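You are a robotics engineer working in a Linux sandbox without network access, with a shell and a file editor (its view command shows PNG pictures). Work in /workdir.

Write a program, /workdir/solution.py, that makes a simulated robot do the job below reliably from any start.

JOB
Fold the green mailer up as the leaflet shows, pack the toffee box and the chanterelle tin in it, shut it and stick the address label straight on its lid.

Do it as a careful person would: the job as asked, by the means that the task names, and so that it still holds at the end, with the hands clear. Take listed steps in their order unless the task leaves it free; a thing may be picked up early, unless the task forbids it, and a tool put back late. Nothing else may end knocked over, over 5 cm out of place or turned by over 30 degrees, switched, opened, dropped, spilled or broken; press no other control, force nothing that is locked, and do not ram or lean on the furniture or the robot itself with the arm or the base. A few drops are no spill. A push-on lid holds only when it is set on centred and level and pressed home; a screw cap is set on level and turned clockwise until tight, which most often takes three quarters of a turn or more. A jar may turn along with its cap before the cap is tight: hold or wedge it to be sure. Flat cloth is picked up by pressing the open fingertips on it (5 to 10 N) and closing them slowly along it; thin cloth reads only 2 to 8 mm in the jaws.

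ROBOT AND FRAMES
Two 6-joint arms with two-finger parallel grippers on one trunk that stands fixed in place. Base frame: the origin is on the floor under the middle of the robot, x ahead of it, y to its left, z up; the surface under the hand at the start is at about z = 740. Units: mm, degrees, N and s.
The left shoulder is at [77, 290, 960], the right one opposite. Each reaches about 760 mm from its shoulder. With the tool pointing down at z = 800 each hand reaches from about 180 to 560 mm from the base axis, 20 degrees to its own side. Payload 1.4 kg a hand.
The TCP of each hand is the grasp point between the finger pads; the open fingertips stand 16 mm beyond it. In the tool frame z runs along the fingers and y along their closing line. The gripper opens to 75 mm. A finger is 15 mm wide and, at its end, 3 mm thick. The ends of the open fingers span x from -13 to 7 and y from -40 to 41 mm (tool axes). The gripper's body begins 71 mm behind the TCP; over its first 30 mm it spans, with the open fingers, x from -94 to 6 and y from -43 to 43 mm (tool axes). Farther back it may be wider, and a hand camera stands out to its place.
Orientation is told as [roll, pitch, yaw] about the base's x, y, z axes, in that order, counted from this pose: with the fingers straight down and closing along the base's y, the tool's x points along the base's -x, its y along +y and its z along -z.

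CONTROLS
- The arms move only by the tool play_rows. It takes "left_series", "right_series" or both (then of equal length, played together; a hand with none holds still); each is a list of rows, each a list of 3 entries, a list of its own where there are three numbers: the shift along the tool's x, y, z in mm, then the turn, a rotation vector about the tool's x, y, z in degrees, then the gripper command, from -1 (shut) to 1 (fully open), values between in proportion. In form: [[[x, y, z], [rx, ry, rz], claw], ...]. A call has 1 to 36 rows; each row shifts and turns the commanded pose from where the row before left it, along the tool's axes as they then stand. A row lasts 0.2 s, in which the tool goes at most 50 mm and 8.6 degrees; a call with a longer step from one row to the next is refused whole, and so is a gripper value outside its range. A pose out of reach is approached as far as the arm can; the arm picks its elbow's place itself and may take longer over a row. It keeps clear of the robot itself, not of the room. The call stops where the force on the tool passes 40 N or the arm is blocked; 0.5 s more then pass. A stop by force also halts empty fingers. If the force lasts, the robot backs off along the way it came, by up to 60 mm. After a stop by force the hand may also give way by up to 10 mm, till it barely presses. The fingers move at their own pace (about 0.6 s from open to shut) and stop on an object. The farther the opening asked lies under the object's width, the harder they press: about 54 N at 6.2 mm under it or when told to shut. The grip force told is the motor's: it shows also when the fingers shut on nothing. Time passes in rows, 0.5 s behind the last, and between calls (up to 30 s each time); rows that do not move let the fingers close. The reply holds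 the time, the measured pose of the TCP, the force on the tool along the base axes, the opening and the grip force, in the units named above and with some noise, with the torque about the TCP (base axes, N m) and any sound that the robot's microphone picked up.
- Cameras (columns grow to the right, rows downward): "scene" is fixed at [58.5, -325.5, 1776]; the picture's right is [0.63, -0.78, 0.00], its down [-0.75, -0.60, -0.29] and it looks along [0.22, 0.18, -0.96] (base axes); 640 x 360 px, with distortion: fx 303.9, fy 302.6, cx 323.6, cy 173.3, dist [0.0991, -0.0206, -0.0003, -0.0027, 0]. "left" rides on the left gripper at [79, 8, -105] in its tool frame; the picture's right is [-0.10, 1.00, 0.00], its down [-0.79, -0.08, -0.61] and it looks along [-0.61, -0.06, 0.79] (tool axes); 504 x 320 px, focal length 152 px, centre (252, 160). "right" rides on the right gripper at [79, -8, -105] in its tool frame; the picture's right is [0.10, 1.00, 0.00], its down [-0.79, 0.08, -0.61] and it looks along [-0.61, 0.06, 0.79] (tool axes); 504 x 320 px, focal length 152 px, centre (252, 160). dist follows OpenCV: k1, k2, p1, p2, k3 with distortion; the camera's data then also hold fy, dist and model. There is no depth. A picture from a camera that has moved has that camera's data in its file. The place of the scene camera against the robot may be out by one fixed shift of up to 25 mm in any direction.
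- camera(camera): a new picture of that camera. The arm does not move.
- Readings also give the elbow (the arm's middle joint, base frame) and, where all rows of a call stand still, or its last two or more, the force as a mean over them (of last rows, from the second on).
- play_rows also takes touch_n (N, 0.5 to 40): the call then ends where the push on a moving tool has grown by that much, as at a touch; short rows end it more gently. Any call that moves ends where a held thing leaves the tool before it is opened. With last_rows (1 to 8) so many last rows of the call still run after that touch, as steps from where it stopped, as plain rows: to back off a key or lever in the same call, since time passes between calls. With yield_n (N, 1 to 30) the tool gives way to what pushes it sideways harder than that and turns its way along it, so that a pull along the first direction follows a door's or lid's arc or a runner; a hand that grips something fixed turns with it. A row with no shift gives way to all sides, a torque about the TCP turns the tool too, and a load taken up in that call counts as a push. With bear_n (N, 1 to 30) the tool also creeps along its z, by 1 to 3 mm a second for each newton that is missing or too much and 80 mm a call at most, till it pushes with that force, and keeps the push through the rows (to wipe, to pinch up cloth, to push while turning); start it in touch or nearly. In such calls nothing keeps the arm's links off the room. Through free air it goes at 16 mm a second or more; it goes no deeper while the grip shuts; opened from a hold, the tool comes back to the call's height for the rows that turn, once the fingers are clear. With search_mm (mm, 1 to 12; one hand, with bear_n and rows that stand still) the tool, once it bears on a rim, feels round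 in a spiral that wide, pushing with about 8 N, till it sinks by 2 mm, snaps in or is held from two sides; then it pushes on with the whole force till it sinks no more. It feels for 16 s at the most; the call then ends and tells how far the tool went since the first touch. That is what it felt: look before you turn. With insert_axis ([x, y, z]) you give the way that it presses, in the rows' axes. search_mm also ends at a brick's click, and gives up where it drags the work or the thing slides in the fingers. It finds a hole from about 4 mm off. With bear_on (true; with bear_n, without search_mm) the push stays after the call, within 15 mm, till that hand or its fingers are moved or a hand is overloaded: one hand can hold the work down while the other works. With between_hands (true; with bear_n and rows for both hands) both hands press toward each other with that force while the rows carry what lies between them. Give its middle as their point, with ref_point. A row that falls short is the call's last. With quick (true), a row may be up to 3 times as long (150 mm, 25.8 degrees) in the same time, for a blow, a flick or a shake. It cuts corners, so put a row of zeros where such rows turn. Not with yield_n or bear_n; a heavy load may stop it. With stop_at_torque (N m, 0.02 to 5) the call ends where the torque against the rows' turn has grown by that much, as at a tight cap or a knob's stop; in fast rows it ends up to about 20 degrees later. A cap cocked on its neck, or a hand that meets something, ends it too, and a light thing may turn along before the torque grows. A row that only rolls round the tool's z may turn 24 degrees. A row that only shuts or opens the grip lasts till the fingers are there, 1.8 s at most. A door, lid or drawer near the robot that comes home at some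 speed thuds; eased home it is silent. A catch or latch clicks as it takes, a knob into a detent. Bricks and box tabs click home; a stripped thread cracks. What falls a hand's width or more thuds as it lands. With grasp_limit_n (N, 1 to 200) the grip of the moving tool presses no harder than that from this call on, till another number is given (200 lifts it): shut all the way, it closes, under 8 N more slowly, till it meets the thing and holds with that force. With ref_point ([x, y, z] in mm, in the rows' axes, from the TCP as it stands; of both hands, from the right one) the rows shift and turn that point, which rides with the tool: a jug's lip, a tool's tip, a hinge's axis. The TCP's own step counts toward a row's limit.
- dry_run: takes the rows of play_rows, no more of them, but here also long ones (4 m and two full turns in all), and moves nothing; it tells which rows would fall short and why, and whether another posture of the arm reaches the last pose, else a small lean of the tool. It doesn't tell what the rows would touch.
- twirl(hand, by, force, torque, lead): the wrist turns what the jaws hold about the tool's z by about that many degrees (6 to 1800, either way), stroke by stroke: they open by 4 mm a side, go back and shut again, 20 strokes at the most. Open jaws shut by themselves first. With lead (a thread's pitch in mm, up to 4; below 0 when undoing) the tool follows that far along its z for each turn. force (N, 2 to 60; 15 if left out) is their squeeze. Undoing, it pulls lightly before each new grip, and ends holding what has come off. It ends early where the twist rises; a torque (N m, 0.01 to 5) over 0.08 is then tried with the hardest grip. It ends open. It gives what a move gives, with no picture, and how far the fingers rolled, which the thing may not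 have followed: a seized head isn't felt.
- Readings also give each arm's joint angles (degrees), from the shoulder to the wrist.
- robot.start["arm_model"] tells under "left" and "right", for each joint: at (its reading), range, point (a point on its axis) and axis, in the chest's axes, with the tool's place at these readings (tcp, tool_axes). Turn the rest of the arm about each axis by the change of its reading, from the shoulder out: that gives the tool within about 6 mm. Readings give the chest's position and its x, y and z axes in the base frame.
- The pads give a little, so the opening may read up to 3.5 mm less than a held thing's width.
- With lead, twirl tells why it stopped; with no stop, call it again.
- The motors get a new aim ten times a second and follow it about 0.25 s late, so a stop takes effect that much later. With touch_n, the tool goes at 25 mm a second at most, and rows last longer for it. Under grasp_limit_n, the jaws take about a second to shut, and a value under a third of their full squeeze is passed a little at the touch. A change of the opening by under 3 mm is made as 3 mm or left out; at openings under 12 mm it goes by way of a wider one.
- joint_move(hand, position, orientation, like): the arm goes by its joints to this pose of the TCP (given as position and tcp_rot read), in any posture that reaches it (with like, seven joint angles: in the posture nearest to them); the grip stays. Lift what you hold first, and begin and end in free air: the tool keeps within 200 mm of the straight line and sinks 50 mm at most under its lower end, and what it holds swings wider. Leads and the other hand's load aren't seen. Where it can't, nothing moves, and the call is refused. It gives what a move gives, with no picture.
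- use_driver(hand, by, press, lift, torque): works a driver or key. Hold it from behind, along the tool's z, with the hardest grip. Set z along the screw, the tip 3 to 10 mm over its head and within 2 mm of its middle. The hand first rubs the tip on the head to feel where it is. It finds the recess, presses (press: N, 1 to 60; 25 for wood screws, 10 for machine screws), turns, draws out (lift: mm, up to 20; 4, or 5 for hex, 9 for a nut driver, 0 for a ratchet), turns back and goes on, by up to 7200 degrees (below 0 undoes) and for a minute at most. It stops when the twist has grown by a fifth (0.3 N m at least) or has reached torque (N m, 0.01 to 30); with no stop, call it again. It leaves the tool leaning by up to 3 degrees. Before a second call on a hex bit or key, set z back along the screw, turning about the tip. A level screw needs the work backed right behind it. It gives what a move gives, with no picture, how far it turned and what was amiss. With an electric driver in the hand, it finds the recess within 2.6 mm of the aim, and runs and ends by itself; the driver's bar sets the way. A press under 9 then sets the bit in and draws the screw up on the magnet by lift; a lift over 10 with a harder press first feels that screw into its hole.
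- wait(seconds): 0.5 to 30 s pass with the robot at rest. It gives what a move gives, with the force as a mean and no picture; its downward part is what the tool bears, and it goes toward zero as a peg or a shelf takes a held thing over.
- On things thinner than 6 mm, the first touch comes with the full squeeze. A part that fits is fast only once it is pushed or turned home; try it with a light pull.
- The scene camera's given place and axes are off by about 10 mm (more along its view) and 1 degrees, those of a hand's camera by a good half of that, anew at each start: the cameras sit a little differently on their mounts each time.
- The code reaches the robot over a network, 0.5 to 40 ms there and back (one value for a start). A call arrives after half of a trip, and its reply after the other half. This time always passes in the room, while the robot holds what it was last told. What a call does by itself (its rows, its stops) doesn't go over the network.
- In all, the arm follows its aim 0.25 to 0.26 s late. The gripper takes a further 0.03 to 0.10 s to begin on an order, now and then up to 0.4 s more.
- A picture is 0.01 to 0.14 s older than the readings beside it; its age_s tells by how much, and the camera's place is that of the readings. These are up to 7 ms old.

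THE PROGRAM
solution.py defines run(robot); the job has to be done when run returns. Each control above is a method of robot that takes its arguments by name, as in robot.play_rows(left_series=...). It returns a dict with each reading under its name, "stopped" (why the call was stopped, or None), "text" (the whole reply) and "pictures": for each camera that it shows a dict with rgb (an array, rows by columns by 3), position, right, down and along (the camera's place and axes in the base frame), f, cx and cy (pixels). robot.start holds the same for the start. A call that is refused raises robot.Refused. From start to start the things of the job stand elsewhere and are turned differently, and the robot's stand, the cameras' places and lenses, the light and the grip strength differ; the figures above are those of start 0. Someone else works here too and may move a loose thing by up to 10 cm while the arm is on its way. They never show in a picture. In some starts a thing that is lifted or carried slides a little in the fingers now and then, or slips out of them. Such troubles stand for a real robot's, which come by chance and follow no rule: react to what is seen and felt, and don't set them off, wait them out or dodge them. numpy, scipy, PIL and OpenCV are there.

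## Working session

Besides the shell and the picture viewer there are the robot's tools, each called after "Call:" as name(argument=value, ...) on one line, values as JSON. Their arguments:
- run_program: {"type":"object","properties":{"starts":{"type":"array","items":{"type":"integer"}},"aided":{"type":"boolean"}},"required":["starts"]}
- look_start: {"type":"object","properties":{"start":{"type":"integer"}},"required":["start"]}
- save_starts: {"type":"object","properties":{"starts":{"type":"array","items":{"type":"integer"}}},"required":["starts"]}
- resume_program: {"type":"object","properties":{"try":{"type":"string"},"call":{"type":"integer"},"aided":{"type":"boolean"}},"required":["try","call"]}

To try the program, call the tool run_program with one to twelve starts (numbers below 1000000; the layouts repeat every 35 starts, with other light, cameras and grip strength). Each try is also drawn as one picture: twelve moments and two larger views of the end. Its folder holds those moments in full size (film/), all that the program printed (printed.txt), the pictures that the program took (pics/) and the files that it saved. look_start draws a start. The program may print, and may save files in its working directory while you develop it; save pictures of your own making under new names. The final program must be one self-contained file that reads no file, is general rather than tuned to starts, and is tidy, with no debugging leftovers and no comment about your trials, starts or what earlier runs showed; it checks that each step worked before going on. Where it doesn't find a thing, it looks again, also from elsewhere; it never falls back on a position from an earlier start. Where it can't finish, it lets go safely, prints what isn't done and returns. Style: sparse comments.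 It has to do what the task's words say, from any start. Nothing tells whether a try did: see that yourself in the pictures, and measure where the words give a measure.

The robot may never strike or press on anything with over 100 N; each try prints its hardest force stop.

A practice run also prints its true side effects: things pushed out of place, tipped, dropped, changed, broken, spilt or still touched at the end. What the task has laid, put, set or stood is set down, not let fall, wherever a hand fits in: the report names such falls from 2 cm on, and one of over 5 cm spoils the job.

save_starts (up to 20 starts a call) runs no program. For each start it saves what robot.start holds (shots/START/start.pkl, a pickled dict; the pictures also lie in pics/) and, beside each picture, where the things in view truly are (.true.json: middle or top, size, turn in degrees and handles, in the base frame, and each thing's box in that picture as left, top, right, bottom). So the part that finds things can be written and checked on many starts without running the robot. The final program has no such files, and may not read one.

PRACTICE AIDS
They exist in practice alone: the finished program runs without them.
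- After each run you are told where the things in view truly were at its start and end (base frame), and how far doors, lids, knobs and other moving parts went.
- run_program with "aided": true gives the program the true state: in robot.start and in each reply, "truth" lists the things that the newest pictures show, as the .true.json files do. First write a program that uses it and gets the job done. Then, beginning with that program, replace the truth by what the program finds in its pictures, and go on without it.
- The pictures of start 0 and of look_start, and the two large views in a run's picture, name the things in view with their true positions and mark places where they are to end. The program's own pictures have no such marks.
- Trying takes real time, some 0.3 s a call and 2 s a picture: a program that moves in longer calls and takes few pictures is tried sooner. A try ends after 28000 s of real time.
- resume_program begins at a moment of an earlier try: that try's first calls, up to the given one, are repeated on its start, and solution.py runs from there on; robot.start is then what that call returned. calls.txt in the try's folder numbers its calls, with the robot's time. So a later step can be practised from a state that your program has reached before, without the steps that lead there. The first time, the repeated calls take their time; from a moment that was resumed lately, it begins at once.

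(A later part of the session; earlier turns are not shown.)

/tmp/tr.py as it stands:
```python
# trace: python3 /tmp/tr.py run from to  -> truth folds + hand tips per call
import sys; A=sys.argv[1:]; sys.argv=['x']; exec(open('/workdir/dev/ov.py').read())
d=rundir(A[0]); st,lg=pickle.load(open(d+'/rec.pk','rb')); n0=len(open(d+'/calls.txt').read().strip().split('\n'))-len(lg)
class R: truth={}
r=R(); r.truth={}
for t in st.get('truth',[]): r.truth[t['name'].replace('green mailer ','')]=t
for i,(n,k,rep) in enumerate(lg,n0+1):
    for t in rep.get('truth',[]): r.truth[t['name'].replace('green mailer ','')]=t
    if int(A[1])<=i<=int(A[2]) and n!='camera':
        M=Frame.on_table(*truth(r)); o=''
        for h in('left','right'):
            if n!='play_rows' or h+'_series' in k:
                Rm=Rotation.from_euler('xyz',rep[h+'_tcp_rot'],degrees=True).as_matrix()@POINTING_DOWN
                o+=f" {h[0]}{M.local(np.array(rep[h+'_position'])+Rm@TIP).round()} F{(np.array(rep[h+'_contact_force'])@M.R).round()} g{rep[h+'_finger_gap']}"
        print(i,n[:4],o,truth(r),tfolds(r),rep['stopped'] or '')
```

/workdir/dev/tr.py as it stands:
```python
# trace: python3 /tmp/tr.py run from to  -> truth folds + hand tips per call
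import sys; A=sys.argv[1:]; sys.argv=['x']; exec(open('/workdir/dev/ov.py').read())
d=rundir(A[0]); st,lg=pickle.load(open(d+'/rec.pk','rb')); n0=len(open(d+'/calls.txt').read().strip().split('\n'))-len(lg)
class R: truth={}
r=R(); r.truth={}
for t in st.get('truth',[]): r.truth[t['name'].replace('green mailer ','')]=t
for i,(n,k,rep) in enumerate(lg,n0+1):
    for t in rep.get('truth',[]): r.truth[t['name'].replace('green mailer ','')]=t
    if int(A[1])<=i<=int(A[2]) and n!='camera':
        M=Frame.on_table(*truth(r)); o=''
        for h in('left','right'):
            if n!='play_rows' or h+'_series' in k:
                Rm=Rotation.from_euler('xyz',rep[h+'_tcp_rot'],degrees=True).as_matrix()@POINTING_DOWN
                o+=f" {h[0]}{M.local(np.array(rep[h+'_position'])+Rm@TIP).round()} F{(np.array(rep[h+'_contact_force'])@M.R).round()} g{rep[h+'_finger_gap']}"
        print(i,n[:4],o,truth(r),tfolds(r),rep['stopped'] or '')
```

```bash
cd /workdir; cat src/e_bench.py
```

```text
# ------------------------------------------------ looking and getting about

SURVEY = [pose(*spec, gap=OPEN) for spec in (
    ((300, 140, 220), 0, 0, 0), ((290, 300, 190), -5, 0, 0), ((420, 360, 170), 0, 0, -30),
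    ((470, 300, 160), 10, -15, 45), ((480, 230, 140), 25, 10, 100), ((420, 280, 130), 0, 48, 88),
    ((330, 220, 130), 5, 40, 20), ((420, 130, 140), 40, 10, 10), ((330, 170, 150), 0, 0, 45))]
WATCH = [((-70, 210, 170), 0, 10, 60), ((-110, 150, 210), 0, 0, 20), ((0, 250, 150), 0, 25, 85)]
HANGING = {LEFT: 25, RIGHT: 100}  # how far the goods and the label reach beyond the fingertips
SLIDING = 0.4  # friction of card on the table
SLIP = 0.3  # how much farther a fingertip goes than the blank that it drags
FEEDER = block(np.linspace(-57, 87, 9), np.linspace(-60, 60, 7), [0, -25, -50])
PRESSABLE = [((-52, -78), (275, 78)), ((-52, -220), (53, 220)), ((-52, -140), (99, 140))]
PRESS_POINTS = lifted(grid(range(-30, 260, 35), range(-190, 191, 38)), 3)
FOLD_RANGES = {"front": range(0, 121, 8), "back": range(0, 121, 8), "lid": range(-56, 95, 7), "tuck": range(0, 150, 10),
               "ear": range(-70, 121, 10), "wing": range(0, 150, 10), "outer": range(0, 91, 10)}


def near(place, other, mm, deg):
    return norm(place[:2] - other[:2]) < mm and abs(wrap(place[2] - other[2])) < deg


def trails(points, places):
    """The ways of fingertips that drag the blank by these points, and how far they keep from its rim."""
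    frames, local = [Frame.on_table(*place) for place in places], [points]
    for before, after in zip(frames, frames[1:]):
        local.append(local[-1] + SLIP * (local[-1] - after.local(before.world(local[-1]))))
    inside = np.max([-box_distance(np.array(local)[..., :2], *corners) for corners in PRESSABLE], axis=0)
    return np.stack([frame.world(p) for frame, p in zip(frames, local)], 1), inside.min(0)


def good_points(name, frame):
    length, width, height = GOODS[name]
    return frame.world(block(np.linspace(-0.5, 0.5, 7) * length, np.linspace(-0.5, 0.5, 4) * width, [height]))


class Bench:
    """Knows where things are and moves the hands among them."""

    def __init__(self, robot):
        self.hands = Hands(robot)
        self.arms = {arm.side: arm for arm in self.hands.arms}
        self.mailer = self.label = self.site = None
        self.folds, self.goods = {}, {}
        self.worked = []  # folds that have been worked on since they were last seen
        self.holds = {}  # side: the stroke by which that hand holds the mailer
        self.loads = {}  # side: the poses that would put back what that hand carries
        self.handled = set()  # goods that have been picked up

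    def tour(self, poses):
        views = []
        for p in poses:
            self.hands.travel({arm: BASE.put([p], arm.side) for arm in self.hands.arms})
            views += [View(self.hands, arm) for arm in self.hands.arms]
        return views

    def look(self, unsure=(), anywhere=False):
        """Measures the mailer from where the hands are. unsure: folds that may stand at any angle."""
        views = [View(self.hands, arm) for side, arm in self.arms.items() if side not in self.holds]

        def fit(place):
            place, folds, count, share = fit_card(views, place, self.folds)
            for name in unsure:
                folds[name] = scan_fold(views, Frame.on_table(*place), {name: 0, **folds}, name, FOLD_RANGES[name.split()[-1]])
            if unsure:
                place, folds, count, share = fit_card(views, place, folds)
            return share * (count > 20), Frame.on_table(*place), folds

        best = fit(self.mailer.place)
        for start in [self.mailer.place] + [None] * anywhere:
            if best[0] < 0.8:
                other = fit(find_card(views, self.folds, start))
                best = other if other[0] > best[0] + 0.03 else best
        if best[0] > 0.6:
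            self.mailer, self.folds = best[1:]
        return best[0] > 0.6

    def locate(self, *unsure):
        """Looks, and if need be looks again from elsewhere; False if the hands had to move for that."""
        unsure = [*self.worked, *unsure]
        at_once = self.look(unsure) or self.look_around(unsure)
        self.worked = []
        return at_once

    def look_around(self, unsure=()):
        for spot in WATCH:
            for side in set(self.arms) - set(self.holds):
                self.stand_by(side, spot)
            if self.look(unsure, anywhere=True):
                return False
        raise Setback("the mailer is not to be seen as it should be")

    def obstacles(self, side):
        return np.vstack([gripper_points([self.arms[-side].now]), self.label.world(FEEDER),
                          card_points(self.mailer, self.folds), card_points(self.mailer, self.folds, rim=False),
                          *(good_points(*good) for good in self.goods.items())])

    def fly(self, side, goal):
        """Takes a hand through the air to a pose, by a way that passes everything."""
        arm, points = self.arms[side], self.obstacles(side)
        start = arm.now._replace(gap=arm.goal.gap)
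        goal = goal._replace(gap=0) if side in self.loads else goal
        below = HANGING[side] * (side in self.loads)

        def room(p):
            corners = gripper_points([p])
            return min(clearance(p, points), corners[:, 2].min() - TABLE, self.site.room(corners, feeder=False) + 10)

        def raised(p, height, back=0):
            p = shifted(p, -back * p.R[:, 2])
            return arm.eased([shifted(p, Z * max(0, TABLE + height - p.p[2]))])[0]

        aside = self.watch_pose(side, WATCH[0])._replace(gap=start.gap)
        ways = [[goal]] + [[raised(start, height, back), *via, raised(goal, height, back), goal]
                           for via in ([], [aside]) for back in (0, 70) for height in (110, 170, 260)]
        needed, rated = min(20 + below, room(start), room(goal)) - 4, []
        for way in ways:
            rated.append(min(map(room, arm.sweep([start, *way]))))
            if rated[-1] >= needed:
                break
        if arm.margin([goal]) < 0 or not self.hands.travel({arm: ways[np.argmax(rated)]}):
            raise Setback(f"the {arm.name} hand did not get to its place")

    def watch_pose(self, side, spot, beyond=20):
        (dx, dy, z), *angles = spot
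        x, y, _ = self.mailer.origin
        at = np.clip(x + dx, 270, 430), max(side * y + dy, beyond), z
        return self.arms[side].eased(BASE.put([pose(at, *angles, gap=OPEN)], side))[0]

    def stand_by(self, side, spot=WATCH[0]):
        self.fly(side, self.watch_pose(side, spot))

    def make_way(self, side, points):
        """Takes a hand aside if it is idle and near these points."""
        hand = gripper_points([self.arms[side].now])
        if side not in {*self.holds, *self.loads} and cKDTree(points[:, :2]).query(hand[:, :2])[0].min() < 55:
            self.fly(side, self.watch_pose(side, WATCH[0], max(20, (side * points[:, 1]).max() + 160)))

    def approach(self, stroke):
        """Hovers for a stroke till the mailer is seen from there where it was expected."""
        poor_view = False
        for _ in range(4):
            expected = self.mailer.place
            self.make_way(-stroke.side, gripper_points(self.mailer.put(stroke.poses)))
            self.fly(stroke.side, self.mailer.put(stroke.hover)[0])
            if not self.look() and not poor_view:
                self.look_around()
                poor_view = near(self.mailer.place, expected, 20, 8)
            elif near(self.mailer.place, expected, 20, 8):
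                return
        raise Setback("the mailer does not stay in place")

    def play(self, stroke, *parts, frame=None):
        arm = self.arms[stroke.side]
        if not self.hands.go(arm, (frame or self.mailer).put(sum(parts, [])), stroke.step):
            raise Setback(f"the {arm.name} hand was stopped")

    def drive(self, stroke, most, holder=None):
        arm = self.arms[stroke.side]
        if not self.hands.drive(arm, self.mailer.put(stroke.work), stroke.step, most, holder):
            raise Setback(f"the {arm.name} hand was stopped")

    def perform(self, stroke, seconds):
        self.approach(stroke)
        self.play(stroke, stroke.hover, stroke.enter, stroke.work)
        self.hands.wait(seconds)
        self.play(stroke, stroke.leave)

    def hold(self, stroke, thickness=None):
        if self.holds.get(stroke.side) is stroke:
            return
        self.release(stroke.side)
        self.approach(stroke)
        self.play(stroke, stroke.hover, stroke.enter, stroke.work)
        self.holds[stroke.side] = stroke
        if thickness and not thickness[0] < self.arms[stroke.side].gap < thickness[1]:
            raise Setback("the jaws missed the card")

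    def release(self, side):
        if side in self.holds:
            stroke = self.holds.pop(side)
            self.play(stroke, stroke.leave)

    def carry(self, side, place):
        """Slides the mailer over the table in the hand that pinches it."""
        if near(self.mailer.place, place, 8, 3):
            return
        held, start = self.holds[side].work[-1], self.mailer.place
        way = interpolated([start, vec(*place[:2], start[2] + wrap(place[2] - start[2]))], (15, 15, 5))
        poses = [Frame.on_table(*p).put([held._replace(force=-3 * Z)])[0] for p in way[1:]]
        card = placed(card_points(LOCAL, self.folds), way).reshape(-1, 3)
        self.make_way(-side, np.vstack([gripper_points(poses), card[card[:, 2] > self.arms[-side].now.p[2] - 30]]))
        self.mailer = Frame.on_table(*place)
        if not self.hands.go(self.arms[side], poses + self.mailer.put([held])):
            self.mailer = Frame.on_table(*way[np.argmin(norm([p.p - self.arms[side].now.p for p in poses]))])
            raise Setback("the mailer could not be moved on")

    def on_blank(self, side, way, height=0, down=0):
        """A fingertip along a way over the blank; leaning, it presses softly."""
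        tips = (way + (height - TABLE) * Z) * (1, side, 1)
        steps = np.diff(tips, axis=0, prepend=tips[:1])
        poses = [pose(p, np.interp(p[0], [220, 360], [-25, 5]), 35, force=down * (SLIDING * step / (norm(step) + 1) - Z))
                 for p, step in zip(tips, steps)]
        return [self.arms[side].eased([p])[0] for p in BASE.put(poses, side)]

    def press_points(self, leg):
        """The best two points to drag the blank by along this leg, and how well they will do."""
        def rate(side, way):
            poses = self.on_blank(side, way)
            return min(2 * self.arms[side].margin(poses), self.site.room(gripper_points(poses)),
                       self.site.inland(way).min() - 25, 15)

        ways, inside = trails(PRESS_POINTS, leg)
        usable = inside > min(14, np.sort(inside)[-8])
        points, ways = PRESS_POINTS[usable], ways[usable][:, np.linspace(0, len(leg) - 1, 4).astype(int)]
        left, right = (np.minimum([rate(side, way) for way in ways], inside[usable] - 8) for side in (LEFT, RIGHT))
        abreast, apart = (ways[:, None] - ways)[..., 1].min(2), norm(points[:, None] - points)
        score = np.minimum(np.minimum.outer(left, right), np.minimum(abreast - 100, (apart - 170) / 4)) + apart / 100
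        return score.max(), points[list(np.unravel_index(score.argmax(), score.shape))]

    def drag(self, place):
        """Slides the flat blank under two fingertips, leg by leg."""
        def tips(side, part, *how):
            return self.on_blank(side, ways[side][part], *how)

        def together(step, *parts):
            paths = {arm: sum((tips(side, *part) for part in parts), []) for side, arm in self.arms.items()}
            if not self.hands.go_both(paths, step):
                raise Setback("the blank could not be moved")

        first, whole, last = slice(1), slice(None), slice(-1, None)
        for done in range(9):
            if near(self.mailer.place, place, 14 + 2 * done, 5 + done / 2):
                return
            route = self.site.route(self.mailer.place, place, self.folds, self.goods.values())
            spun = np.abs(route[:, 2] - route[0, 2])
            legs = [route[spun <= most] for most in (90, 70, 50, 25)]
            options = [(*self.press_points(leg), leg) for leg in {len(leg): leg for leg in legs}.values()]
            _, points, leg = max(options, key=lambda option: min(option[0], 8) + abs(option[2][-1, 2] - route[0, 2]) / 20)
            ways = dict(zip((LEFT, RIGHT), trails(points, leg)[0]))
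            for side in sorted(self.arms, key=lambda side: side * (self.arms[side].now.p - ways[side][0])[1]):
                self.fly(side, tips(side, first, 70)[0])
            if not (self.locate() and near(self.mailer.place, leg[0], 15, 6)):
                continue
            leg[0] += (*(self.mailer.place - leg[0])[:2], wrap(self.mailer.heading - leg[0, 2]))
            ways = dict(zip((LEFT, RIGHT), trails(points, leg)[0]))
            together(8, (first, 12), (first, 0), (first, 0, 8))
            self.mailer = Frame.on_table(*leg[len(leg) // 2])
            together(15, (whole, 0, 8))
            self.mailer = Frame.on_table(*leg[-1])
            together(12, (last, 0, 4), (last, 0), (last, 8), (last, 70))
            self.locate()
        raise Setback("the blank does not get to its place")

    def shove(self, place):
        """Slides the shut box between two fingertips."""
        def tips(side, places, *how):
            return [self.arms[side].eased(Frame.on_table(*p).put([beside_box(*how)], side))[0] for p in places]

        def together(*legs):
            paths = {arm: sum((tips(side, *leg) for leg in legs), []) for side, arm in self.arms.items()}
            if not self.hands.go_both(paths, 10):
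                raise Setback("the box could not be moved")

        for side in self.arms:
            self.fly(side, tips(side, [self.mailer.place], 25, 110)[0])
        self.locate()
        way = interpolated([self.mailer.place, place], (15, 15, 5))
        together((way[:1], 25, 110), (way[:1], 15, 25), (way[:1], 0, 25, 2), (way, 0, 25, 5))
        together((way[-1:], 0, 25), (way[-1:], 15, 25), (way[-1:], 25, 110))
        self.mailer = Frame.on_table(*place)
        self.locate()

    def withdraw(self):
        """Lets go of the mailer, puts back what is carried and takes both hands clear."""
        for side, arm in self.arms.items():
            if side in self.loads:
                continue
            here = arm.now._replace(gap=min(arm.gap + 25, OPEN) if arm.gap > 1 else 0)
            self.hands.go(arm, [here], grasp_limit_n=200)
            self.hands.go(arm, arm.eased([shifted(here, 15 * Z - 60 * here.R[:, 2])]))
        self.holds = {}
        for side, poses in list(self.loads.items()):
            self.fly(side, poses[0])
            self.hands.go(self.arms[side], poses, 10)
            del self.loads[side]
        for side in self.arms:
            self.stand_by(side)
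```

```bash
cd /workdir; cat src/f_job.py
```

```text
# ----------------------------------------------------------------- the job

ATTEMPTS = 5
HAND = {LEFT: "left", RIGHT: "right"}
ONE_PLY, TWO_PLY, WING_PLY = (0.8, 6), (5, 14), 2.6
SPOTS = lifted(grid(np.arange(180, 620, 15), np.arange(60, 780, 15)), TABLE)


def expect(condition, trouble):
    if not condition:
        raise Setback(trouble)


class Job(Bench):
    crease_depth = 162

    def steps(self):
        return [("find the mailer, the goods and the label", self.survey),
                ("make room for folding", self.make_room),
                ("raise the front wall", self.raise_front),
                ("raise the back wall", self.raise_back),
                ("fold the right ears in", lambda: self.fold_ears(RIGHT)),
                ("fold the left ears in", lambda: self.fold_ears(LEFT)),
                ("fold the left side wall", lambda: self.fold_side(LEFT)),
                ("fold the right side wall", lambda: self.fold_side(RIGHT)),
                *((f"pack the {name}", lambda name=name: self.pack(name)) for name in GOODS),
                ("fold the lid's flaps", self.fold_flaps),
                ("shut the lid", self.shut),
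                ("stick the label on", self.stick_label),
                ("rub the label down", self.rub_label)]

    def attempt(self, step):
        for again in range(ATTEMPTS):
            try:
                if again and self.site:
                    self.withdraw()
                    self.locate()
                step()
                return True
            except Setback as trouble:
                print(f"Setback: {trouble}.")
        return False

    def survey(self):
        views = self.tour(SURVEY)
        place, share = calibrate(self.hands.arms, views, find_card(views[:4], {}))
        expect(share > 0.7, "the flat mailer was not found")
        self.mailer = Frame.on_table(*place)
        self.label = find_label(views[1:8:2]) or find_label(views[1::2])
        self.goods = {name: find_good(views, name) for name in GOODS}
        expect(self.label and all(self.goods.values()), "the label or one of the goods was not found")
        site = Site(self.arms, self.label, table_edges(views), self.mailer)
        self.places, place = {}, None
        for name, stage in STAGES.items():
            self.places[name] = place = site.choose(stage, place)
        self.places["nudging"] = site.choose(NUDGING, self.places["front wall"])
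        self.site = site

    # The goods

    def see_good(self, name):
        """Finds one of the goods anew with the left hand's camera."""
        arm = self.arms[LEFT]
        found = find_good([View(self.hands, arm)], name)
        for spot in [] if found else [self.above(self.goods[name].origin - 60 * X, 170), *BASE.put(SURVEY[1:5])]:
            self.fly(LEFT, spot)
            found = find_good([View(self.hands, arm)], name)
            if found:
                break
        expect(found, f"the {name} is not to be seen")
        moved = norm(found.origin - self.goods[name].origin)
        self.goods[name] = found
        return moved < 20

    def above(self, point, height, down=0):
        return self.arms[LEFT].eased(BASE.put([pose((*point[:2], height), force=(0, 0, -down))]))[0]

    def grasp(self, name):
        """The frame and tilt to take one of the goods by, or None if it lies out of reach."""
        arm, box, options = self.arms[LEFT], Frame.on_table(*self.places["packing"]), []
        around = np.vstack([good_points(*good) for good in self.goods.items() if good[0] != name] + [BASE.origin])
        for frame in (self.goods[name].sub(deg=deg) for deg in (90, -90)):
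            for tilt in range(0, 41, 5):
                poses = frame.put(pick_up(tilt, OPEN).poses)
                margin = min(arm.margin(poses + box.put(lay_in(tilt, 3, OPEN).poses)),
                             self.site.room(gripper_points(poses)), *(clearance(p, around) for p in poses))
                options.append((min(margin, 12) - abs(tilt - 15) / 20, frame, tilt))
        score, *best = max(options, key=lambda option: option[0])
        return best if score > 3 else None

    def parking(self, name, busy):
        """The best spot to slide one of the goods to, and how bad it is."""
        here, spots = self.goods[name].origin, SPOTS[:, :2]
        others = [good_points(*good) for good in self.goods.items() if good[0] != name]
        in_way = cKDTree(np.vstack(others + [card_points(self.mailer, self.folds)])[:, :2])
        ways = here[:2] + (spots - here[:2]) * np.linspace(0, 1, 12)[:, None, None]
        passing = in_way.query(ways)[0]
        reach = norm(spots - self.arms[LEFT].base[:2])
        lack = [100 - busy.query(spots)[0], 5 * (60 - self.site.inland(spots)), 90 - passing[-1],
                (min(60, passing[0, 0]) - passing.min(0)) / 2, reach - 420, 250 - reach]
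        cost = 10 * np.maximum(lack, 0).sum(0) + norm(spots - here[:2])
        return cost.min(), SPOTS[cost.argmin()]

    def slide(self, name, spot):
        arm, height = self.arms[LEFT], GOODS[name][2]
        self.make_way(RIGHT, gripper_points([self.above(p, height) for p in (self.goods[name].origin, spot)]))
        self.fly(LEFT, self.above(self.goods[name].origin, 95))
        if self.see_good(name):
            way = np.linspace(self.goods[name].origin, spot, 8)
            self.hands.go(arm, [self.above(way[0], height + 15), self.above(way[0], height, 12)], 8)
            self.hands.go(arm, [self.above(p, height, 12) for p in way], 12)
            self.hands.go(arm, [self.above(spot, height, 5), self.above(spot, height), self.above(spot, height + 10),
                                self.above(spot, 110)])
            self.goods[name] = Frame(spot, self.goods[name].R)
            self.see_good(name)

    def arrange(self, points):
        """Slides the goods clear of these points and to where they can be taken."""
        busy = cKDTree(points[:, :2])
        for _ in range(6):
            moves = [(*self.parking(name, busy), name) for name, frame in self.goods.items()
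                     if busy.query(good_points(name, frame)[:, :2])[0].min() < 28 or not self.grasp(name)]
            if not moves:
                return
            _, spot, name = min(moves, key=lambda move: move[0])
            if norm(spot - self.goods[name].origin) < 20:
                return
            self.slide(name, spot)

    def make_room(self):
        route = self.site.route(self.mailer.place, self.places["nudging"], {})
        points = [placed(card_points(LOCAL, {}), route).reshape(-1, 3)]
        for name in list(STAGES)[:6]:
            cloud = self.site.cloud(stage_moves(STAGES[name]), STAGES[name].folds)
            points.append(placed(cloud[cloud[:, 2] < 35], self.places[name][None])[0])
        self.arrange(thinned(np.vstack(points)))

    def take_good(self, name):
        """Grips one of the goods and lifts it; gives the hand's tilt."""
        arm, width = self.arms[LEFT], GOODS[name][1]
        for _ in range(4):
            if not self.grasp(name):
                self.arrange(card_points(self.mailer, self.folds))
            expect(self.grasp(name), f"the {name} is out of reach")
            frame, tilt = self.grasp(name)
            hover = frame.put(pick_up(tilt, OPEN).hover)
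            self.make_way(RIGHT, gripper_points(hover))
            self.fly(LEFT, hover[0])
            if self.see_good(name) and self.grasp(name) and abs(wrap(self.grasp(name)[0].heading - frame.heading)) < 25:
                break
        else:
            raise Setback(f"the {name} does not stay in place")
        frame, pick = self.grasp(name)[0], pick_up(tilt, OPEN)
        self.play(pick, pick.hover, pick.enter, frame=frame)
        self.hands.grip(arm, 0, grasp_limit_n=20)
        self.hands.wait(1)
        expect(abs(arm.gap - width + 1.5) < 5, f"the jaws missed the {name}")
        self.loads[LEFT] = frame.put(pick.leave + pick.work + pick.enter[::-1] + pick.hover)
        self.handled.add(name)
        self.play(pick, pick.leave, frame=frame)
        return tilt

    def in_box(self, name):
        length, width, _ = GOODS[name]
        self.fly(LEFT, self.mailer.put([pose((-5, 0, 100), 0, 15, 90, width + 10)])[0])
        view = View(self.hands, self.arms[LEFT])
        inside = self.mailer.world(block(np.arange(-48, 49, 4), np.arange(-80, 81, 4), [30]))
        return 16 * view.sample(coloured(view, name), view.pixels(inside), 0).sum() > 0.12 * length * width

    def pack(self, name):
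        arm, width = self.arms[LEFT], GOODS[name][1]
        height = 3 + sum(size[2] for other, size in GOODS.items() if other not in self.goods)

        def check_grip():
            if arm.gap < width - 8:
                del self.loads[LEFT]
                raise Setback(f"the {name} slipped out")

        if LEFT in self.holds or not near(self.mailer.place, self.places["packing"], 25, 8):
            self.take_to("packing", TWO_PLY)
            self.release(LEFT)
        if not (name in self.handled and self.in_box(name)):
            lay = lay_in(self.take_good(name), height, width + 10)
            check_grip()
            self.approach(lay)
            check_grip()
            self.play(lay, lay.hover, lay.enter)
            check_grip()
            self.play(lay, lay.work)
            del self.loads[LEFT]
            self.hands.grip(arm, width + 10, grasp_limit_n=200)
            self.play(lay, lay.leave)
            expect(self.in_box(name), f"the {name} does not lie in the box")
        del self.goods[name]

    # The mailer

    def take_to(self, stage, thickness):
        carrier = STAGES[stage].carrier
        self.release(-carrier.side)
        self.hold(carrier, thickness)
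        self.folds["front"] = 90
        self.carry(carrier.side, self.places[stage])

    def lift_flap(self, stroke):
        """Feels for the table beside a flap, then nudges it till the fingertip stays on its edge all the way up."""
        arm, offset = self.arms[stroke.side], 0
        for _ in range(4):
            self.approach(stroke)
            self.play(stroke, stroke.hover, stroke.enter, frame=self.mailer.sub(offset * Z))
            offset = np.clip(arm.now.p[2] - TABLE + 0.5, -12, 5)
            self.play(stroke, stroke.work, frame=self.mailer.sub(offset * Z))
            if abs(self.mailer.local(arm.now.p)[0]) > abs(stroke.work[-1].p[0]) - 7:
                self.hands.wait(3)
                return self.play(stroke, stroke.leave)
            self.play(stroke, stroke.hover)
        raise Setback("the flap does not come up from the table")

    def raise_front(self):
        if self.folds.get("front", 0) > 75:
            return
        if self.folds.get("front", 0) < 15:
            self.drag(self.places["nudging"])
            self.hold(FRONT_HOLD)
            self.lift_flap(FRONT_NUDGE)
            self.folds["front"] = 8
        if not near(self.places["nudging"], self.places["front wall"], 8, 3):
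            self.release(LEFT)
            self.drag(self.places["front wall"])
        self.hold(FRONT_HOLD)
        self.worked = ["front"]
        self.perform(FRONT_RAISE, 8)
        self.folds["front"] = WALLS_UP["front"]
        self.release(LEFT)
        self.stand_by(LEFT)
        self.locate()
        expect(self.folds["front"] > 75, "the front wall did not stay up")

    def raise_back(self):
        if not near(self.mailer.place, self.places["back wall"], 25, 8):
            self.take_to("back wall", ONE_PLY)
            self.release(LEFT)
        self.worked = ["back", "lid", "left back ear", "right back ear"]
        if self.folds.get("back", 0) < 25:
            self.hold(TUCK_HOLD)
            self.lift_flap(TUCK_NUDGE)
            self.folds["tuck"] = 8
        self.hold(BACK_HOLD)
        self.approach(BACK_RAISE)
        self.play(BACK_RAISE, BACK_RAISE.poses)
        self.folds = {**WALLS_UP, "front": self.folds["front"]}
        crease = crease_back(self.crease_depth)
        self.drive(crease, 10)
        self.hands.wait(10)
        self.play(crease, crease.leave)
        self.release(RIGHT)
        self.stand_by(RIGHT)
        self.locate()
        self.crease_depth += np.clip(1.5 * (92 - self.folds["back"]), 0, 10) * (self.folds["back"] > 70)
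        expect(self.folds["back"] > 86, "the back wall did not stay upright")

    def fold_ears(self, side):
        self.take_to("right ears" if side == RIGHT else "left side", ONE_PLY)
        for end, name in ((1, f"{HAND[side]} back ear"), (-1, f"{HAND[side]} front ear")):
            for _ in range(3):
                if self.folds[name] < 60:
                    self.worked = [name]
                    self.perform(fold_ear(side, end, min(self.folds[name], WALLS_UP[name])), 6)
                    self.folds[name] = EARS_IN[name]
                    self.locate()
            expect(self.folds[name] > 60, f"the {name} did not stay in")

    def roll_side(self, side):
        """Rolls a side wall in and leaves it pinched."""
        arm, holder = self.arms[side], self.arms[-side]
        under, roll = slip_under(side), roll_wall(side)
        if self.folds["back"] < 88 and side == LEFT:
            self.perform(level_ear(self.folds["back"]), 2)
            self.folds["back"] = TRAY["back"]
        self.approach(under)
        held, edge = holder.goal, self.mailer.world((0, -side * HALF_WIDTH, 0))
        tip = turn(self.mailer.R[:, 0], side * 5)
        self.hands.go(holder, [Pose(edge + tip @ (held.p - edge), tip @ held.R, 0, 2 * Z)], 5)
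        self.play(under, under.hover, under.enter)
        self.hands.go(holder, [held], 5)
        self.hands.heard = ""
        self.play(roll, roll.enter)
        self.worked = [f"{HAND[side]} outer"]
        if not self.hands.go(arm, self.mailer.put(roll.work), 2):  # the tabs' snap can stop the hands
            self.play(roll, roll.work[-1:])
        self.hands.wait(1)
        self.hands.go(holder, [held], 5)
        self.holds[side] = roll
        expect(TWO_PLY[0] < arm.gap < TWO_PLY[1], "the side wall did not roll in")
        self.folds.update({name: TRAY[name] for name in TRAY if name.startswith((HAND[side], "front", "back"))})

    def fold_side(self, side):
        self.take_to(f"{HAND[side]} side", ONE_PLY if side == LEFT else TWO_PLY)
        if f"{HAND[side]} inner" in self.folds:
            self.hold(pinch_side(side), TWO_PLY)
        else:
            self.roll_side(side)
        for squeeze in 12, 20, 8, 28:
            if "click" not in self.hands.heard:
                self.seat_tabs(side, squeeze)
        self.release(side)
        expect("click" in self.hands.heard, "the wall's tabs did not click home")

    def seat_tabs(self, side, squeeze):
        """In a light pinch the pads slide down the side wall and draw its tabs into their slots."""
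        def go(step, *specs, **options):
            self.hands.go(self.arms[side], self.mailer.put([on_side_wall(*spec) for spec in specs], side), step, **options)

        push = 18 + squeeze / 2
        go(8, (26, 0))
        go(8, (26, 0), grasp_limit_n=squeeze)
        self.hands.wait(1)
        go(1, (22, 0, push))
        self.hands.wait(1)
        go(8, (22, 14, push), (26, 14), grasp_limit_n=200)

    @property
    def lid_angle(self):
        return self.folds["back"] - 90 + self.folds["lid"]

    def crease_wing(self, side):
        """Folds a wing flat onto the lid and keeps hold of both."""
        stroke = fold_wing(side)
        for _ in range(3):
            self.release(side)
            self.approach(stroke)
            self.play(stroke, stroke.hover, stroke.enter)
            self.drive(stroke, 3, self.arms[-side])
            self.holds[side] = stroke
            if self.arms[side].gap > WING_PLY:
                self.folds[f"{HAND[side]} wing"] = 170
                return self.hands.wait(3)
        raise Setback(f"the {HAND[side]} wing did not fold")

    def fold_flaps(self):
        self.stand_by(LEFT)
        self.locate("lid")
        self.worked = ["tuck", "left wing", "right wing"]
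        self.hold(grab_lid(self.lid_angle), ONE_PLY)
        self.folds["lid"] = LID_WORK
        self.carry(RIGHT, self.places["flaps"])
        if self.folds["tuck"] < 55:
            self.perform(fold_tuck(), 6)
            self.folds["tuck"] = 75
        for side in LEFT, RIGHT:
            self.crease_wing(side)
        self.release(RIGHT)
        self.folds["right wing"] = 100
        self.carry(LEFT, self.places["shutting"])
        self.release(LEFT)
        self.folds.update({"left wing": 100, "lid": -5})
        self.stand_by(LEFT)
        self.locate("lid")
        expect(min(self.folds["left wing"], self.folds["right wing"]) > 70 and self.folds["tuck"] > 50, "a flap did not stay folded")

    def place_box(self, stage):
        """Shoves the box to a better place for this stage, if it stands badly."""
        moves = stage_moves(stage._replace(carrier=None))
        for _ in range(3):
            here = self.site.rate(moves, stage.folds, self.mailer.place[None])[0]
            if here > 30:
                return
            place = self.site.choose(stage._replace(carrier=None), self.mailer.place)
            if self.site.rate(moves, stage.folds, place[None])[0] < here + 8:
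                return
            self.release(LEFT)
            self.shove(place)

    def see_lid(self):
        self.locate("lid", "tuck")

    def shut(self):
        self.see_lid()
        self.place_box(STAGES["shutting"])
        press = press_lid()
        if self.lid_angle < 68:
            self.hold(BACKSTOP)
            self.approach(tuck_in(self.lid_angle, 70))
            tuck = tuck_in(self.lid_angle, 70)
            self.play(tuck, tuck.hover, tuck.enter)
            self.drive(tuck, 5)
        else:
            self.approach(press)
            self.play(press, press.hover, press.enter)
        self.play(press, press.work)
        self.release(LEFT)
        self.hands.wait(12)
        self.play(press, press.leave)
        self.folds = dict(SHUT)
        for side in self.arms:
            self.stand_by(side)
        self.see_lid()
        expect(self.lid_angle > 82 and self.folds["tuck"] > 75, "the lid did not stay shut")
        self.folds = dict(SHUT)

    # The label

    def see_label(self):
        """Finds the label anew with the right hand's camera."""
        found = find_label([View(self.hands, self.arms[RIGHT])])
        for spot in [] if found else BASE.put(SURVEY[1:5], RIGHT):
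            self.fly(RIGHT, spot)
            found = find_label([View(self.hands, self.arms[RIGHT])])
            if found:
                break
        expect(found, "the label is not to be seen on its feeder")
        stayed = near(found.place, self.label.place, 15, 8)
        self.label = self.site.label = found
        return stayed

    def peeling(self):
        """The pitch and yaw of the hand that best reach the label."""
        def rate(way):
            poses = self.label.put(peel(*way).poses)
            margin = min(self.arms[RIGHT].margin(poses[:-1]), self.site.room(gripper_points(poses), feeder=False))
            return min(margin, 10) - abs(way[0] - 25) / 10 + way[1] / 60
        return max(((pitch, yaw) for pitch in range(0, 46, 5) for yaw in (90, -90)), key=rate)

    def take_label(self):
        """Peels the label off its feeder while the left hand holds the box; gives the yaw of the grip."""
        arm = self.arms[RIGHT]
        for _ in range(4):
            pitch, yaw = self.peeling()
            self.place_box(labelling(yaw))
            self.hold(BOX_HOLD)
            stroke = peel(pitch, yaw)
            self.fly(RIGHT, self.label.put(stroke.hover)[0])
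            if self.see_label():
                break
        self.play(stroke, stroke.hover, stroke.enter, stroke.work, frame=self.label)
        self.hands.wait(1)
        self.hands.go(arm, self.label.put(stroke.leave[:2]) + arm.eased(self.label.put(stroke.leave[2:])), 8)
        expect(View(self.hands, arm).whiteness(self.label) < 0.5, "the label stayed on its feeder")
        self.loads[RIGHT] = self.label.sub(-LABEL_PLACE).put(lay_label(yaw).poses)
        return yaw

    def stick_label(self):
        lay = lay_label(self.take_label())
        expect(self.hands.travel({self.arms[RIGHT]: self.mailer.put(lay.hover)}), "the label could not be carried over")
        self.look()
        self.play(lay, lay.hover, lay.enter)
        del self.loads[RIGHT]
        self.play(lay, lay.work)
        self.play(lay, lay.leave)

    def rub_label(self):
        self.stand_by(RIGHT)
        self.locate()
        expect(View(self.hands, self.arms[RIGHT]).whiteness(self.mailer.sub(LABEL_PLACE)) > 0.5, "the label is not on the lid")
        self.release(LEFT)
        self.fly(LEFT, self.mailer.put(wipe(0).hover)[0])
        for stroke in wipe(0), wipe(-24), wipe(24):
            self.play(stroke, stroke.poses)
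        self.stand_by(LEFT)
        self.see_lid()
        expect(self.lid_angle > 82, "the lid has come open")


def run(robot):
    job = Job(robot)
    steps = job.steps()
    while steps and job.attempt(steps[0][1]):
        steps.pop(0)
    if job.site:
        job.attempt(job.withdraw)
    print("Not done: " + "; ".join(what for what, _ in steps) + "." if steps else "Done.")
```

```bash
cd /workdir; cat dev/harness.py; cat /tmp/g.sh; cat /tmp/palm.py
```

```text
# dev solution: exec'd from solution.py. Pickles the Job after each step so that resume_program can go on from there.
import sys,importlib,numpy as np
sys.path.insert(0,'/workdir'); sys.dont_write_bytecode=True
import main; importlib.reload(main)
exec(open('/workdir/dev/hooks.py').read())
from main import *
LOG=open('log.txt','w')
def log(*a): print(*a,file=LOG,flush=True)
def short(n): return ''.join(w[0] for w in n.split()) if ' ' in n else n[:2]
TN={'front':'front wall','back':'back wall','lid':'lid','tuck':'tuck flap'}
for h in('left','right'): TN.update({f'{h} front ear':f'{h} front ear',f'{h} back ear':f'{h} back ear',f'{h} wing':f'{h} lid wing',f'{h} outer':f'{h} outer wall',f'{h} ridge':f'{h} wall top',f'{h} inner':f'{h} inner wall'})
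def truth(r):
    m=r.truth.get('green mailer'); return np.array([*m['centre'][:2],wrap(m['yaw']+90)]) if m else np.zeros(3)
def tfolds(r): return ' '.join(f"{short(k)}{r.truth[v]['now']:.0f}" for k,v in TN.items() if v in r.truth and abs(r.truth[v]['now'])>1)
_fit=main.fit_card; FIT=[]
VIEWS=[]
def fit_card2(*a):
    o=_fit(*a); FIT.append(o); VIEWS[:]=a[0]; return o
main.fit_card=fit_card2
_look=Bench.look
def look(s,scans=(),anywhere=False):
    FIT.clear(); t0=time.time(); before=s.mailer.place; f0=dict(s.folds); ok=_look(s,scans,anywhere); r=s.hands.robot; e=s.mailer.place-truth(r); e[2]=wrap(e[2]); d=s.mailer.place-before; d[2]=wrap(d[2])
    log(f' [{r.n}] look',ok,s.mailer.place.round(),'d',d.round(),'err',e.round(),[(int(f[2]),round(float(f[3]),2)) for f in FIT],
        ' '.join(f"{short(k)}{v:.0f}/{r.truth.get(TN[k],{}).get('now',np.nan):.0f}" for k,v in s.folds.items() if k.split()[-1] not in('ridge','inner')))
    pickle.dump(dict(views=[(v.arm,v.joints,v.rgb.astype(np.uint8),v.hidden,v.table,v.focal,v.centre) for v in VIEWS],before=before,f0=f0,place=s.mailer.place,folds=s.folds,scans=scans,truth=r.truth),open(f'look{r.n}.pk','wb'))
    return ok
Bench.look=look
_play=Hands.play
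def play(s,paths,**k):
    ok=_play(s,paths,**k); r=s.robot
    for a in paths:
        if np.linalg.norm(a.goal.force)>0 or not ok:
            log(f' [{r.n}]',a.name[0],'' if ok else 'FAILED','off',(a.now.p-a.goal.p).round(1),'F',a.goal.force.round(),'felt',np.round(r.last.get(a.name+'_contact_force',[0])),'gap',a.gap)
    return ok
Hands.play=play
def labinfo(r):
    t=r.truth['address label']; M=Frame.on_table(*truth(r)); return f"label {M.local(t['centre']).round()} {wrap(t['yaw']+90-M.heading)} {t['foot_top_z']} lid {r.truth['lid']['now']}"
def goodsinfo(r):
    M=Frame.on_table(*truth(r)); return ' '.join(f"{n[:3]}{M.local(r.truth[n]['centre']).round()}{wrap(r.truth[n]['yaw']-M.heading):.0f}" for n in GOODS if n in r.truth)
def mprint(*a): log('!!',f'[{RR[0].n}]',*a)
main.print=mprint; RR=[None]
_sg=Job.see_good
def see_good(s,name):
    o=_sg(s,name); r=s.hands.robot; t=r.truth[name]; log(f' [{r.n}] good',name[:3],o,s.goods[name].place.round(),'err',(s.goods[name].origin[:2]-t['centre'][:2]).round(),round((s.goods[name].heading-t['yaw']+90)%180-90)); return o
Job.see_good=see_good
_sl=Job.see_label
def see_label(s):
    o=_sl(s); r=s.hands.robot; t=r.truth['address label']; log(f' [{r.n}] label',o,s.label.place.round(),'err',(s.label.origin[:2]-t['centre'][:2]).round(),round(wrap(s.label.heading-t['yaw']-90),1),s.peeling()); return o
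Job.see_label=see_label
_w=View.whiteness
def whiteness(s,l): o=_w(s,l); log('  whiteness',round(o,2)); return o
View.whiteness=whiteness
def dev(robot,last=99,state=None):
    if state:
        d=sorted(glob.glob(f'/workdir/runs/{state[0]:03d}_*'+(f'start{state[2]}' if len(state)>2 else '')))[0]
        job,n,tr=pickle.load(open(f'{d}/step{state[1]}.pk','rb')); r=Rec(robot,n); r.truth={**tr,**r.truth}; job.hands.robot=r; first=state[1]+1
        for a in job.hands.arms: a.table=getattr(a,'table',np.array([215,196,166.] if a.side>0 else [175,163,137.]))
        if not hasattr(job.site,'edges'): job.site.edges=np.array([[-1,0,255.],[0,1,-430]])
        for side,k in job.holds.items():
            for v in vars(main).values():
                if isinstance(v,Stroke) and v.side==k.side and len(v.poses)==len(k.poses) and np.allclose([p.p for p in v.poses],[p.p for p in k.poses]): job.holds[side]=v
    else: r=Rec(robot); job=Job(r); first=0
    RR[0]=r
    if not hasattr(job,'worked'): job.worked=[]
    if 'walls' in getattr(job,'places',{}): job.places['nudging']=job.places['front wall']=job.places['back wall']=job.places['walls']
    try:
        for i,(what,step) in list(enumerate(job.steps()))[first:last+1]:
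            t0=time.time(); log('==',i,what); ok=job.attempt(step)
            log('##',i,'ok' if ok else 'FAIL',f'@{r.n} {time.time()-t0:.0f}s',truth(r),tfolds(r) if i>1 else '',labinfo(r) if i>11 else '',goodsinfo(r) if i in(8,9) else '')
            if not ok or i==min(last,len(job.steps())-1): print(i,'ok' if ok else 'FAIL',r.n,labinfo(r) if i>11 else '')
            if i==0 and ok: log({k:v.round() for k,v in job.places.items()},'label',job.label.place,{k:v.place for k,v in job.goods.items()},'err',job.mailer.place-truth(r))
            if not ok: break
            job.hands.robot=None; pickle.dump((job,r.n,r.truth),open(f'step{i}.pk','wb')); job.hands.robot=r
        else:
            if last==99: job.attempt(job.withdraw)
    finally: r.save()
def auto(robot,last=99,states=()):
    """fresh start, or resume: picks the saved step (run,step,start) whose hands stand where the robot's do"""
    if 'arm_model' in robot.start and not states: return dev(robot,last)
    best=(1e9,None)
    for st in states:
        d=sorted(glob.glob(f'/workdir/runs/{st[0]:03d}_*start{st[2]}'))[0]; job=pickle.load(open(f'{d}/step{st[1]}.pk','rb'))[0]
        best=min(best,(sum(norm(a.reading[0]-a.reading[1]@TIP-robot.start[a.name+'_position']) for a in job.hands.arms),st))
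    log('resume match',best)
    dev(robot,last,best[1] if best[0]<6 else None)
python3 /tmp/tr.py "$@" | sed -E 's/ (tu|lw|rw)[0-9-]+//g; s/ li-[0-9]+//' | cut -c1-175
import sys,glob,pickle; sys.path.insert(0,'/workdir')
import main; from main import *
sys.modules['__main__'].__dict__.update(vars(main))
for d in sorted(glob.glob('/workdir/runs/095*'))+['/workdir/runs/086_start2','/workdir/runs/086_start29']:
    job=pickle.load(open(d+'/step5.pk','rb'))[0]; o=d[14:]
    for side,n in((1,'left side'),(-1,'right side')):
        M=Frame.on_table(*job.places[n]); o+=f' | {job.places[n]}'
        for p in (40,48,55):
            P=M.put([pose((22,RIDGE,12),p,gap=10)],side); o+=f' {p}:{job.arms[side].margin(P):.0f}/{job.site.room(gripper_points(P)):.0f}'
    print(o)
for p in(42,45,48,51):
    P=pose((22,RIDGE,0),p,gap=10); palm=P.p+P.R@(vec(6,0,-71)-TIP); g=gripper_points([P]); c=(gripper_parts(10)[-1]@P.R.T+P.p)
    print(p,'palm',palm.round(1),'tip z at contact',65-palm[2],'camera low',c[:,2].min()+65-palm[2])
```

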